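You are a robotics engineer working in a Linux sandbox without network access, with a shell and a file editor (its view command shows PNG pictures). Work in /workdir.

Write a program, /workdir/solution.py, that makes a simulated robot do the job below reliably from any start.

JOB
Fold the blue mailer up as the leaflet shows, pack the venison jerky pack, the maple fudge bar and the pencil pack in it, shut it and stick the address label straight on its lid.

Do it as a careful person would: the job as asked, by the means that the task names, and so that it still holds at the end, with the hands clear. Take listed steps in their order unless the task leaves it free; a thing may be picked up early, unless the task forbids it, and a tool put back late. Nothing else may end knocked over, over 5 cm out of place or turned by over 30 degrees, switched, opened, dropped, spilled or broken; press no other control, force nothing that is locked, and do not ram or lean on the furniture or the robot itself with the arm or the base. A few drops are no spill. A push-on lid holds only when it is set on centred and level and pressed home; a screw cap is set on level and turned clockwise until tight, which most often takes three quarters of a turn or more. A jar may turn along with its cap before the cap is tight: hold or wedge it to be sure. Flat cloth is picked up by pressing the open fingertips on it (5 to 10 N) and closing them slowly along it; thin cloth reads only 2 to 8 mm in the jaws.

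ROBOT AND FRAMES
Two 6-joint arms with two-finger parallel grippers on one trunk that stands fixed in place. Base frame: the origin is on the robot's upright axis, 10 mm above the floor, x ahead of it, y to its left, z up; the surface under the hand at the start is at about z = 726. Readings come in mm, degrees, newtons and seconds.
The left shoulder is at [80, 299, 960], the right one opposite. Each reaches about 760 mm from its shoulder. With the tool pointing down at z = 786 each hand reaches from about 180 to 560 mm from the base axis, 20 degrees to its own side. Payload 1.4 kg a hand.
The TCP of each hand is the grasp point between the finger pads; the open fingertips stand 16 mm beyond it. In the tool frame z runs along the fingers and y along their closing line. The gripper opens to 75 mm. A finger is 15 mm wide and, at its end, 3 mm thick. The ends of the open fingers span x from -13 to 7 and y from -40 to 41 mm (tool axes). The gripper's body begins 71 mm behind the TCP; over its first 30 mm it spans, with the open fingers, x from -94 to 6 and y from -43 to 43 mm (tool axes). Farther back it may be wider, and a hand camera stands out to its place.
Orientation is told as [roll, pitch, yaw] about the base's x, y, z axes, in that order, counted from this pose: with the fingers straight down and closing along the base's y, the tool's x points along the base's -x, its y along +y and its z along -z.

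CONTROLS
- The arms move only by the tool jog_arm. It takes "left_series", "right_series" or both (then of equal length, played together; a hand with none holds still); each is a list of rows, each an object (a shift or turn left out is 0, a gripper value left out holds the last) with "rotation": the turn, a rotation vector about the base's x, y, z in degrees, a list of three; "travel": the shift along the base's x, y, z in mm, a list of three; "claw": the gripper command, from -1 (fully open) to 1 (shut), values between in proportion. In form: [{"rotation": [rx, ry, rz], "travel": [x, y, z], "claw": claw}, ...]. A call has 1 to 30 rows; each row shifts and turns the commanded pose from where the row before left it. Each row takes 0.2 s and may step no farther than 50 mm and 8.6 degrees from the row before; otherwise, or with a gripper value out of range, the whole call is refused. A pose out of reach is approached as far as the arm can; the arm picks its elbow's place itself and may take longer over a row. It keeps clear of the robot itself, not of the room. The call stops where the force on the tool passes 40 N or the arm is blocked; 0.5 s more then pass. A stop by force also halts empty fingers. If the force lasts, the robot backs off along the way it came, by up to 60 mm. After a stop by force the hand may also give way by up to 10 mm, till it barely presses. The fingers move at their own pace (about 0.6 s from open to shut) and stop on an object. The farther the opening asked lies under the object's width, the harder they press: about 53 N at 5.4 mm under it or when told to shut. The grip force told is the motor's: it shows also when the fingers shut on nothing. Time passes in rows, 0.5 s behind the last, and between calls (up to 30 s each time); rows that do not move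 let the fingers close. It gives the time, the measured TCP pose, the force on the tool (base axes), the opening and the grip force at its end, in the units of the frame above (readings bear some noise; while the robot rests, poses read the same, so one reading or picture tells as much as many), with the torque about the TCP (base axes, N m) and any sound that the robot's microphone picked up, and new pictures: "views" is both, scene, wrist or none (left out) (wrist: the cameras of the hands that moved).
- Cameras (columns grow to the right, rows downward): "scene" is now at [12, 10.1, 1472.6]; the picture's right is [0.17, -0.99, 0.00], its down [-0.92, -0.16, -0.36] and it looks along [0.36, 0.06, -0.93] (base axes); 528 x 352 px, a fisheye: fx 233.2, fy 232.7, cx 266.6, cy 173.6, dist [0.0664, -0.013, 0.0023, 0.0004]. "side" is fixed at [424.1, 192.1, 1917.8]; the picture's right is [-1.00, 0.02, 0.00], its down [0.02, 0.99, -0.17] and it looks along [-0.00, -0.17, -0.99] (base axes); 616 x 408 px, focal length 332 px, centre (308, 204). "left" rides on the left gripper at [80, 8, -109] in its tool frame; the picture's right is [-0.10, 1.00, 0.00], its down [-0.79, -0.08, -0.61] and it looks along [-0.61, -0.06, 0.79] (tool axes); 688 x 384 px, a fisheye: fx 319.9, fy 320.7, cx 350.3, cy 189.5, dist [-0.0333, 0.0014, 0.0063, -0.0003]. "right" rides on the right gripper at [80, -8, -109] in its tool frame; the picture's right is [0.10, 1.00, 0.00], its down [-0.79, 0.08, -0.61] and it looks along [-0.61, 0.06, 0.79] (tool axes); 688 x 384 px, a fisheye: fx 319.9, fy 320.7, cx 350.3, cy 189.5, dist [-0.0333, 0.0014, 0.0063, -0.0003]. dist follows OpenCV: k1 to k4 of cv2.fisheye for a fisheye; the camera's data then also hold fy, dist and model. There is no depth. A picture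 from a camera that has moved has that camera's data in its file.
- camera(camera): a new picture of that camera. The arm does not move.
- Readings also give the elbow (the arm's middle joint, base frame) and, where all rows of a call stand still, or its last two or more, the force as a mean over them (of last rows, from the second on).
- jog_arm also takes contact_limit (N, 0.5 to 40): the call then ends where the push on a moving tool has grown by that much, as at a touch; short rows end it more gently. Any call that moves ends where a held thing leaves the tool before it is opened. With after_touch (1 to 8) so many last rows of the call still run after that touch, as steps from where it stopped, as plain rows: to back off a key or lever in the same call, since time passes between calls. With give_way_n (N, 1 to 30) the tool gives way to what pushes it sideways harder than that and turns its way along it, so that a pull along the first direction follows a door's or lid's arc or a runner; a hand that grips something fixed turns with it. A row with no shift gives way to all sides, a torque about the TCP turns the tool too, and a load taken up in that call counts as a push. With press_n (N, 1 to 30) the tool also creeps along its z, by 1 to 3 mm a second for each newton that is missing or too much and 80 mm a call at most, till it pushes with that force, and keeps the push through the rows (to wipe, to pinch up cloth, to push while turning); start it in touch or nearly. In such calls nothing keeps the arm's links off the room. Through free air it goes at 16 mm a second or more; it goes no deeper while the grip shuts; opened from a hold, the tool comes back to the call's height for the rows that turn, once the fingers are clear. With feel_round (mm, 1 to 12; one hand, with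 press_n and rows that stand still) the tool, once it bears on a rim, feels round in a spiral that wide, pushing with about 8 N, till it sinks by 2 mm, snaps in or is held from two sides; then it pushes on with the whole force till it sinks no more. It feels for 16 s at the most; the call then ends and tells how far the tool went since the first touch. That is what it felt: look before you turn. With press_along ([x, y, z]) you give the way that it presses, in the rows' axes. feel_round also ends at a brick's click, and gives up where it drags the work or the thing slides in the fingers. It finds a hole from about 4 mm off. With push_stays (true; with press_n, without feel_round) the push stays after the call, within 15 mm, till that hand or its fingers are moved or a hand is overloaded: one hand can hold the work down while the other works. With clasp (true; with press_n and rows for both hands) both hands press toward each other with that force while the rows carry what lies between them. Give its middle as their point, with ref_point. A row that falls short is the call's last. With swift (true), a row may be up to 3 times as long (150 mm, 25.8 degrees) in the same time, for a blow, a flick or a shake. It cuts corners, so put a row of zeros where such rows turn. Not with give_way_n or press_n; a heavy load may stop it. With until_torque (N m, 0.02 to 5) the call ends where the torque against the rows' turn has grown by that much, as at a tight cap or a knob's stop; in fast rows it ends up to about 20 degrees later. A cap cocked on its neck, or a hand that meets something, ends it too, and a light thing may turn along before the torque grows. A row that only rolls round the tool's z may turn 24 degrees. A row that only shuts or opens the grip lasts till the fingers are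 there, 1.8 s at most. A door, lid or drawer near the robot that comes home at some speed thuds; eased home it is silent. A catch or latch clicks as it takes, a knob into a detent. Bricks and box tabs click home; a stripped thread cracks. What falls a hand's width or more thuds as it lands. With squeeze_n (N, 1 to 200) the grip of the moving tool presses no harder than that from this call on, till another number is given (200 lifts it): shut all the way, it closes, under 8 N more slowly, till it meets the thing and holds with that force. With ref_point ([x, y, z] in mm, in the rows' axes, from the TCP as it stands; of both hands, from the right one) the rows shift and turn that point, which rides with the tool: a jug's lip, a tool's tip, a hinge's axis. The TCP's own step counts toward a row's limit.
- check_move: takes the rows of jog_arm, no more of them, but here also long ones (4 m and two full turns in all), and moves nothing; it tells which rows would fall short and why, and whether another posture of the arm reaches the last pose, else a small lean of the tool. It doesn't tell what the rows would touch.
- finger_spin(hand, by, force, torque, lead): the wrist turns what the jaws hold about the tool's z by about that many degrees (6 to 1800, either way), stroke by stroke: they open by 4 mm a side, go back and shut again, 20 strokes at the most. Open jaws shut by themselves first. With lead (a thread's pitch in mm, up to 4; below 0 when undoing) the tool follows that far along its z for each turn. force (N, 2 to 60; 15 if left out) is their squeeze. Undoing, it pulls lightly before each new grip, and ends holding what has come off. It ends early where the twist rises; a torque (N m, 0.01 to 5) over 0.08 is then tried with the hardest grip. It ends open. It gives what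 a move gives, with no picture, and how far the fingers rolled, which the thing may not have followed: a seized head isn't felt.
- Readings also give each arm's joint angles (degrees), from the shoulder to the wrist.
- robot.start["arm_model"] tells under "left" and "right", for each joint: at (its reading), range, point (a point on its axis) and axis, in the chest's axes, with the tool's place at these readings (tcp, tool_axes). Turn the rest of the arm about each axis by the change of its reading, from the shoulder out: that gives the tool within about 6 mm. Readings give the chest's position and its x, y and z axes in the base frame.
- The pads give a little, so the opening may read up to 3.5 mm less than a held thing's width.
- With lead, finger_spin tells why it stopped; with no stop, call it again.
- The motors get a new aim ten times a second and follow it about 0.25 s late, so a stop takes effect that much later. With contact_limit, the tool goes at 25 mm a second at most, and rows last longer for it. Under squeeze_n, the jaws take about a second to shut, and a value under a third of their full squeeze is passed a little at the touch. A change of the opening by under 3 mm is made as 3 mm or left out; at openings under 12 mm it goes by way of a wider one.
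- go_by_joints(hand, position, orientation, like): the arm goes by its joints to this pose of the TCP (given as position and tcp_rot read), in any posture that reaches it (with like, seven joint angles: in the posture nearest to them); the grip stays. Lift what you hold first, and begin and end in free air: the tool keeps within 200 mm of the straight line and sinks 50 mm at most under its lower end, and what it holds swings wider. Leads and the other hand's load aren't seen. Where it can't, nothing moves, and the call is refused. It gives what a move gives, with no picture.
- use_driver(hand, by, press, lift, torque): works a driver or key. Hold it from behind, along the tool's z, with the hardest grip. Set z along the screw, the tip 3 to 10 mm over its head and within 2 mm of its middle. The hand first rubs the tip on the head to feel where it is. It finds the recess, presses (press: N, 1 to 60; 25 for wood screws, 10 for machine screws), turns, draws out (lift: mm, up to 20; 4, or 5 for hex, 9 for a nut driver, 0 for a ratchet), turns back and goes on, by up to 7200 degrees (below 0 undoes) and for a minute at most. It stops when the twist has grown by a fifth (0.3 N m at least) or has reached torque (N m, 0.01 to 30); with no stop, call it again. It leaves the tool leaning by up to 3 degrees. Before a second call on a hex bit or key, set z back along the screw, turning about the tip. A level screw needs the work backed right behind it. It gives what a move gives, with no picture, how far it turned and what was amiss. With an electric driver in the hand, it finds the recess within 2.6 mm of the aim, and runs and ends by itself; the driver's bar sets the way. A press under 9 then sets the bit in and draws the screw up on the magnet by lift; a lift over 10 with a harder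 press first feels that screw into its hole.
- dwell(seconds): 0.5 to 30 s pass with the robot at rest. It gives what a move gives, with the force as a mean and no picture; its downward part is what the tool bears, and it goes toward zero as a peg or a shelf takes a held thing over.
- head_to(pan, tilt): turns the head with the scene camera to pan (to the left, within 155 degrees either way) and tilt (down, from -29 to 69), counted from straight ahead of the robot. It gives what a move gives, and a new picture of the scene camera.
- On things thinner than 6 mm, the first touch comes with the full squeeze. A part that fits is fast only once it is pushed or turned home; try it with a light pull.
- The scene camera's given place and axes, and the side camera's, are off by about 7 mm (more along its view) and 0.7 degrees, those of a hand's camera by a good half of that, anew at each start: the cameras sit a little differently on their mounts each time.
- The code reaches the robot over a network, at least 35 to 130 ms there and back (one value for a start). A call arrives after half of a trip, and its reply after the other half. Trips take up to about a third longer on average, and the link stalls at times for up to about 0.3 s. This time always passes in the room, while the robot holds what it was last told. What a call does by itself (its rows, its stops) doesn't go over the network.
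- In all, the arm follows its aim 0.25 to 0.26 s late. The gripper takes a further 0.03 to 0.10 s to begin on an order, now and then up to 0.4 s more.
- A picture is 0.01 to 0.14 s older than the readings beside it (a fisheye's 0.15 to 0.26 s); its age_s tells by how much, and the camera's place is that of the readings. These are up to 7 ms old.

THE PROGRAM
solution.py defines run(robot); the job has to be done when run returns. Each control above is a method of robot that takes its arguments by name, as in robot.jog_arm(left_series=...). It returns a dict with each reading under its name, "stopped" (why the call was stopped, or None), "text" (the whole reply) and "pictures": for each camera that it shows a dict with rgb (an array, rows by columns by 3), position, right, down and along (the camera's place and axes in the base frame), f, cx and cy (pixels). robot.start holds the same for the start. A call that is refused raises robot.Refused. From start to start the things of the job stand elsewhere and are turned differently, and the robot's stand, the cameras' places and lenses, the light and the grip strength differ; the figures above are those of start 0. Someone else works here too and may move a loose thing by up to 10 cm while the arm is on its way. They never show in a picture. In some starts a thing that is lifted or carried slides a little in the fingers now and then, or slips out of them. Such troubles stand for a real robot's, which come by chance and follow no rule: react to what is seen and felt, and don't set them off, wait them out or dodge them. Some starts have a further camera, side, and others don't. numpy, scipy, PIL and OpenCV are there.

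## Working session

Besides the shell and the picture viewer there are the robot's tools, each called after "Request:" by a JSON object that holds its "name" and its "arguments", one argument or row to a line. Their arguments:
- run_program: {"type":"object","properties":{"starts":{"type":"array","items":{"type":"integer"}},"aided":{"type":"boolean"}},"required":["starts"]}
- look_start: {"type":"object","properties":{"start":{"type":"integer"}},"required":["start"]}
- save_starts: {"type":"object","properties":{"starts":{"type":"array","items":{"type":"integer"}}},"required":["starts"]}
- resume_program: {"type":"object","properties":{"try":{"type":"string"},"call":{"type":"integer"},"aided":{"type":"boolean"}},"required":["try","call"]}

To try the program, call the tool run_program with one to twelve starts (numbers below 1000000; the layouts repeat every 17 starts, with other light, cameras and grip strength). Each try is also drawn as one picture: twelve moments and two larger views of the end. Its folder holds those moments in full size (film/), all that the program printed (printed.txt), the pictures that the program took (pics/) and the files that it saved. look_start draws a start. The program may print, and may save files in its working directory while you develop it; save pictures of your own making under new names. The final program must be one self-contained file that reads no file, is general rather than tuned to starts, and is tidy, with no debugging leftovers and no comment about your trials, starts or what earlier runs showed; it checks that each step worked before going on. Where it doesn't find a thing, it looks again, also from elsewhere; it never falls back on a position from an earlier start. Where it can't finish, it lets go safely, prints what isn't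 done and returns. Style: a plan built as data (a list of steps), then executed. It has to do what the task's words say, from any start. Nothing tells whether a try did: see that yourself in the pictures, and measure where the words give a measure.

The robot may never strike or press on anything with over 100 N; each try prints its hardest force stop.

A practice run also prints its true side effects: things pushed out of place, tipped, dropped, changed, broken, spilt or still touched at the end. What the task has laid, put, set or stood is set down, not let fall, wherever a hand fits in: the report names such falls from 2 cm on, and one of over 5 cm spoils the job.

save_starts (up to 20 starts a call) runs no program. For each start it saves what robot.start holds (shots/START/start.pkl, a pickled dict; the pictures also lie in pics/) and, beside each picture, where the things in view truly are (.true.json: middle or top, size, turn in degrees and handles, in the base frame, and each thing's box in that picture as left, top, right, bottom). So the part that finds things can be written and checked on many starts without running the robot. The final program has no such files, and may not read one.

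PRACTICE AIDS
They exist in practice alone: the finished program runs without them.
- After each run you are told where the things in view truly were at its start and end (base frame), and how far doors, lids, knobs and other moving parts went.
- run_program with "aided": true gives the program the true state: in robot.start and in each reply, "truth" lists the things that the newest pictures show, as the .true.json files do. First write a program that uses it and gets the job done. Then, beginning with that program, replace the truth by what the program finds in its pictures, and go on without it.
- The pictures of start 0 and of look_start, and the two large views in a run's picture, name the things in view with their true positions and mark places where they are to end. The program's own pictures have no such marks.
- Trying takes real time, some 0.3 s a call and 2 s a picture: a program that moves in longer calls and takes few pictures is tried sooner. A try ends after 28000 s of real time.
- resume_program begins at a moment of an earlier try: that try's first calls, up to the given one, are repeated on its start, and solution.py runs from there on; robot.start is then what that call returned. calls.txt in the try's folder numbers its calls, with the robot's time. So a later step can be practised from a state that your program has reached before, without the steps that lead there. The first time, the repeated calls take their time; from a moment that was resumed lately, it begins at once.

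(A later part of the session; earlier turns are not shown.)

View /workdir/v/ends.png

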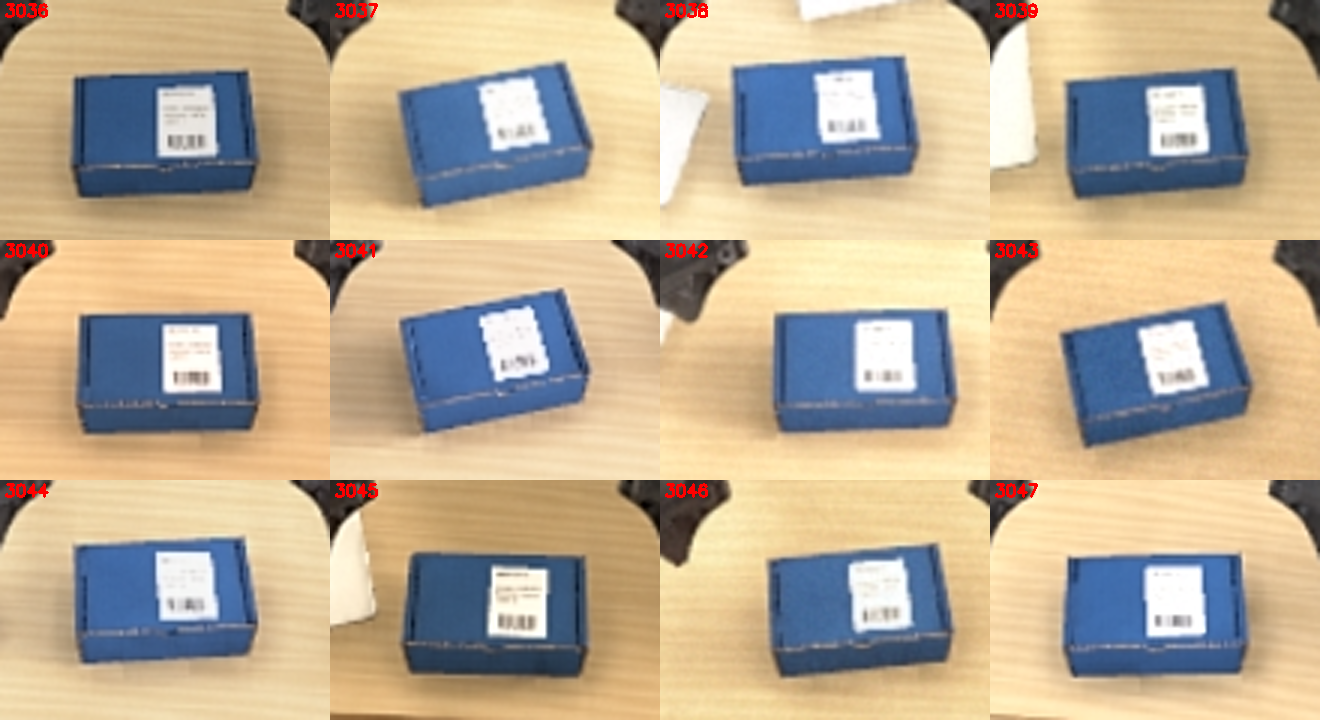

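```bash
cd /workdir && cmp solution.py /tmp/solution_final_v4.py && echo "identical to tested v4" && python3 -m py_compile solution.py && wc -l solution.py && (grep -nE "truth|open\(|imwrite|imread|pickle|np\.load|np\.save" solution.py || echo "no truth or file use")
```

```text
identical to tested v4
2247 solution.py
557:        """The mm that a posture leaves to the joints' ends and to the robot's body, in truth and as the robot reads it."""
```

View /workdir/v/ends.png

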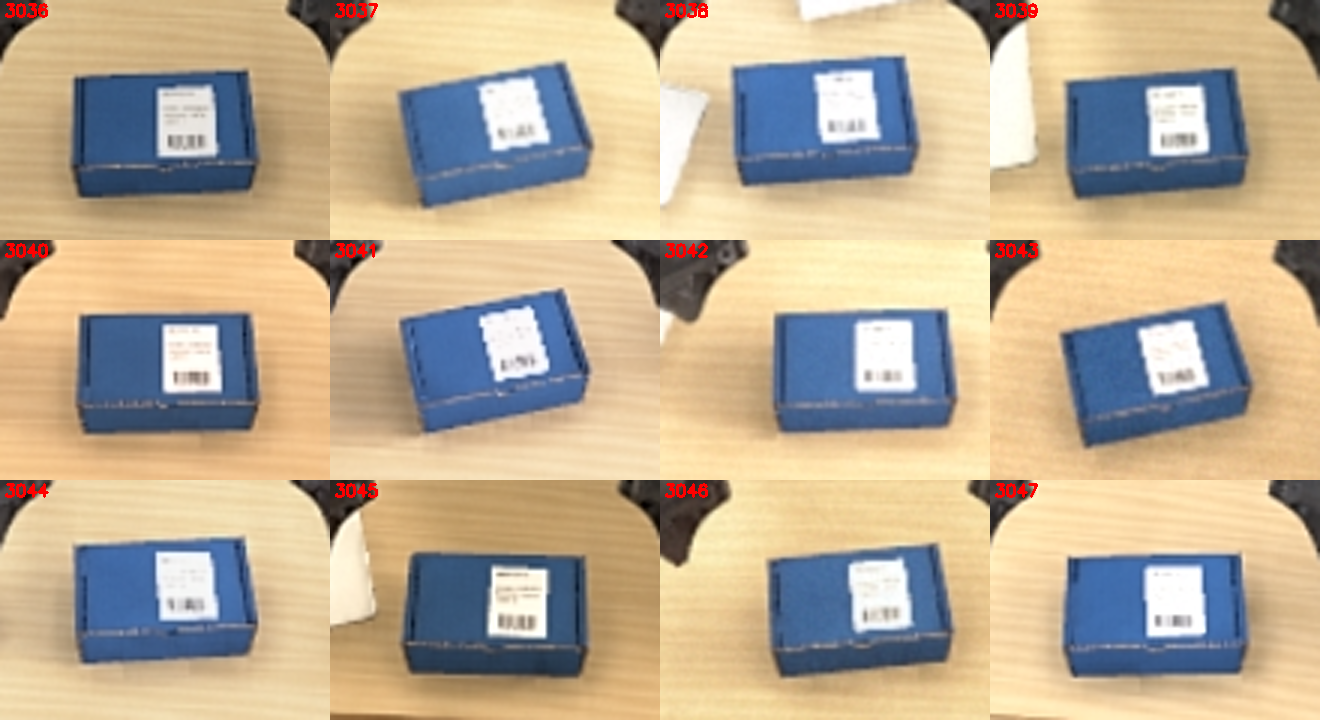

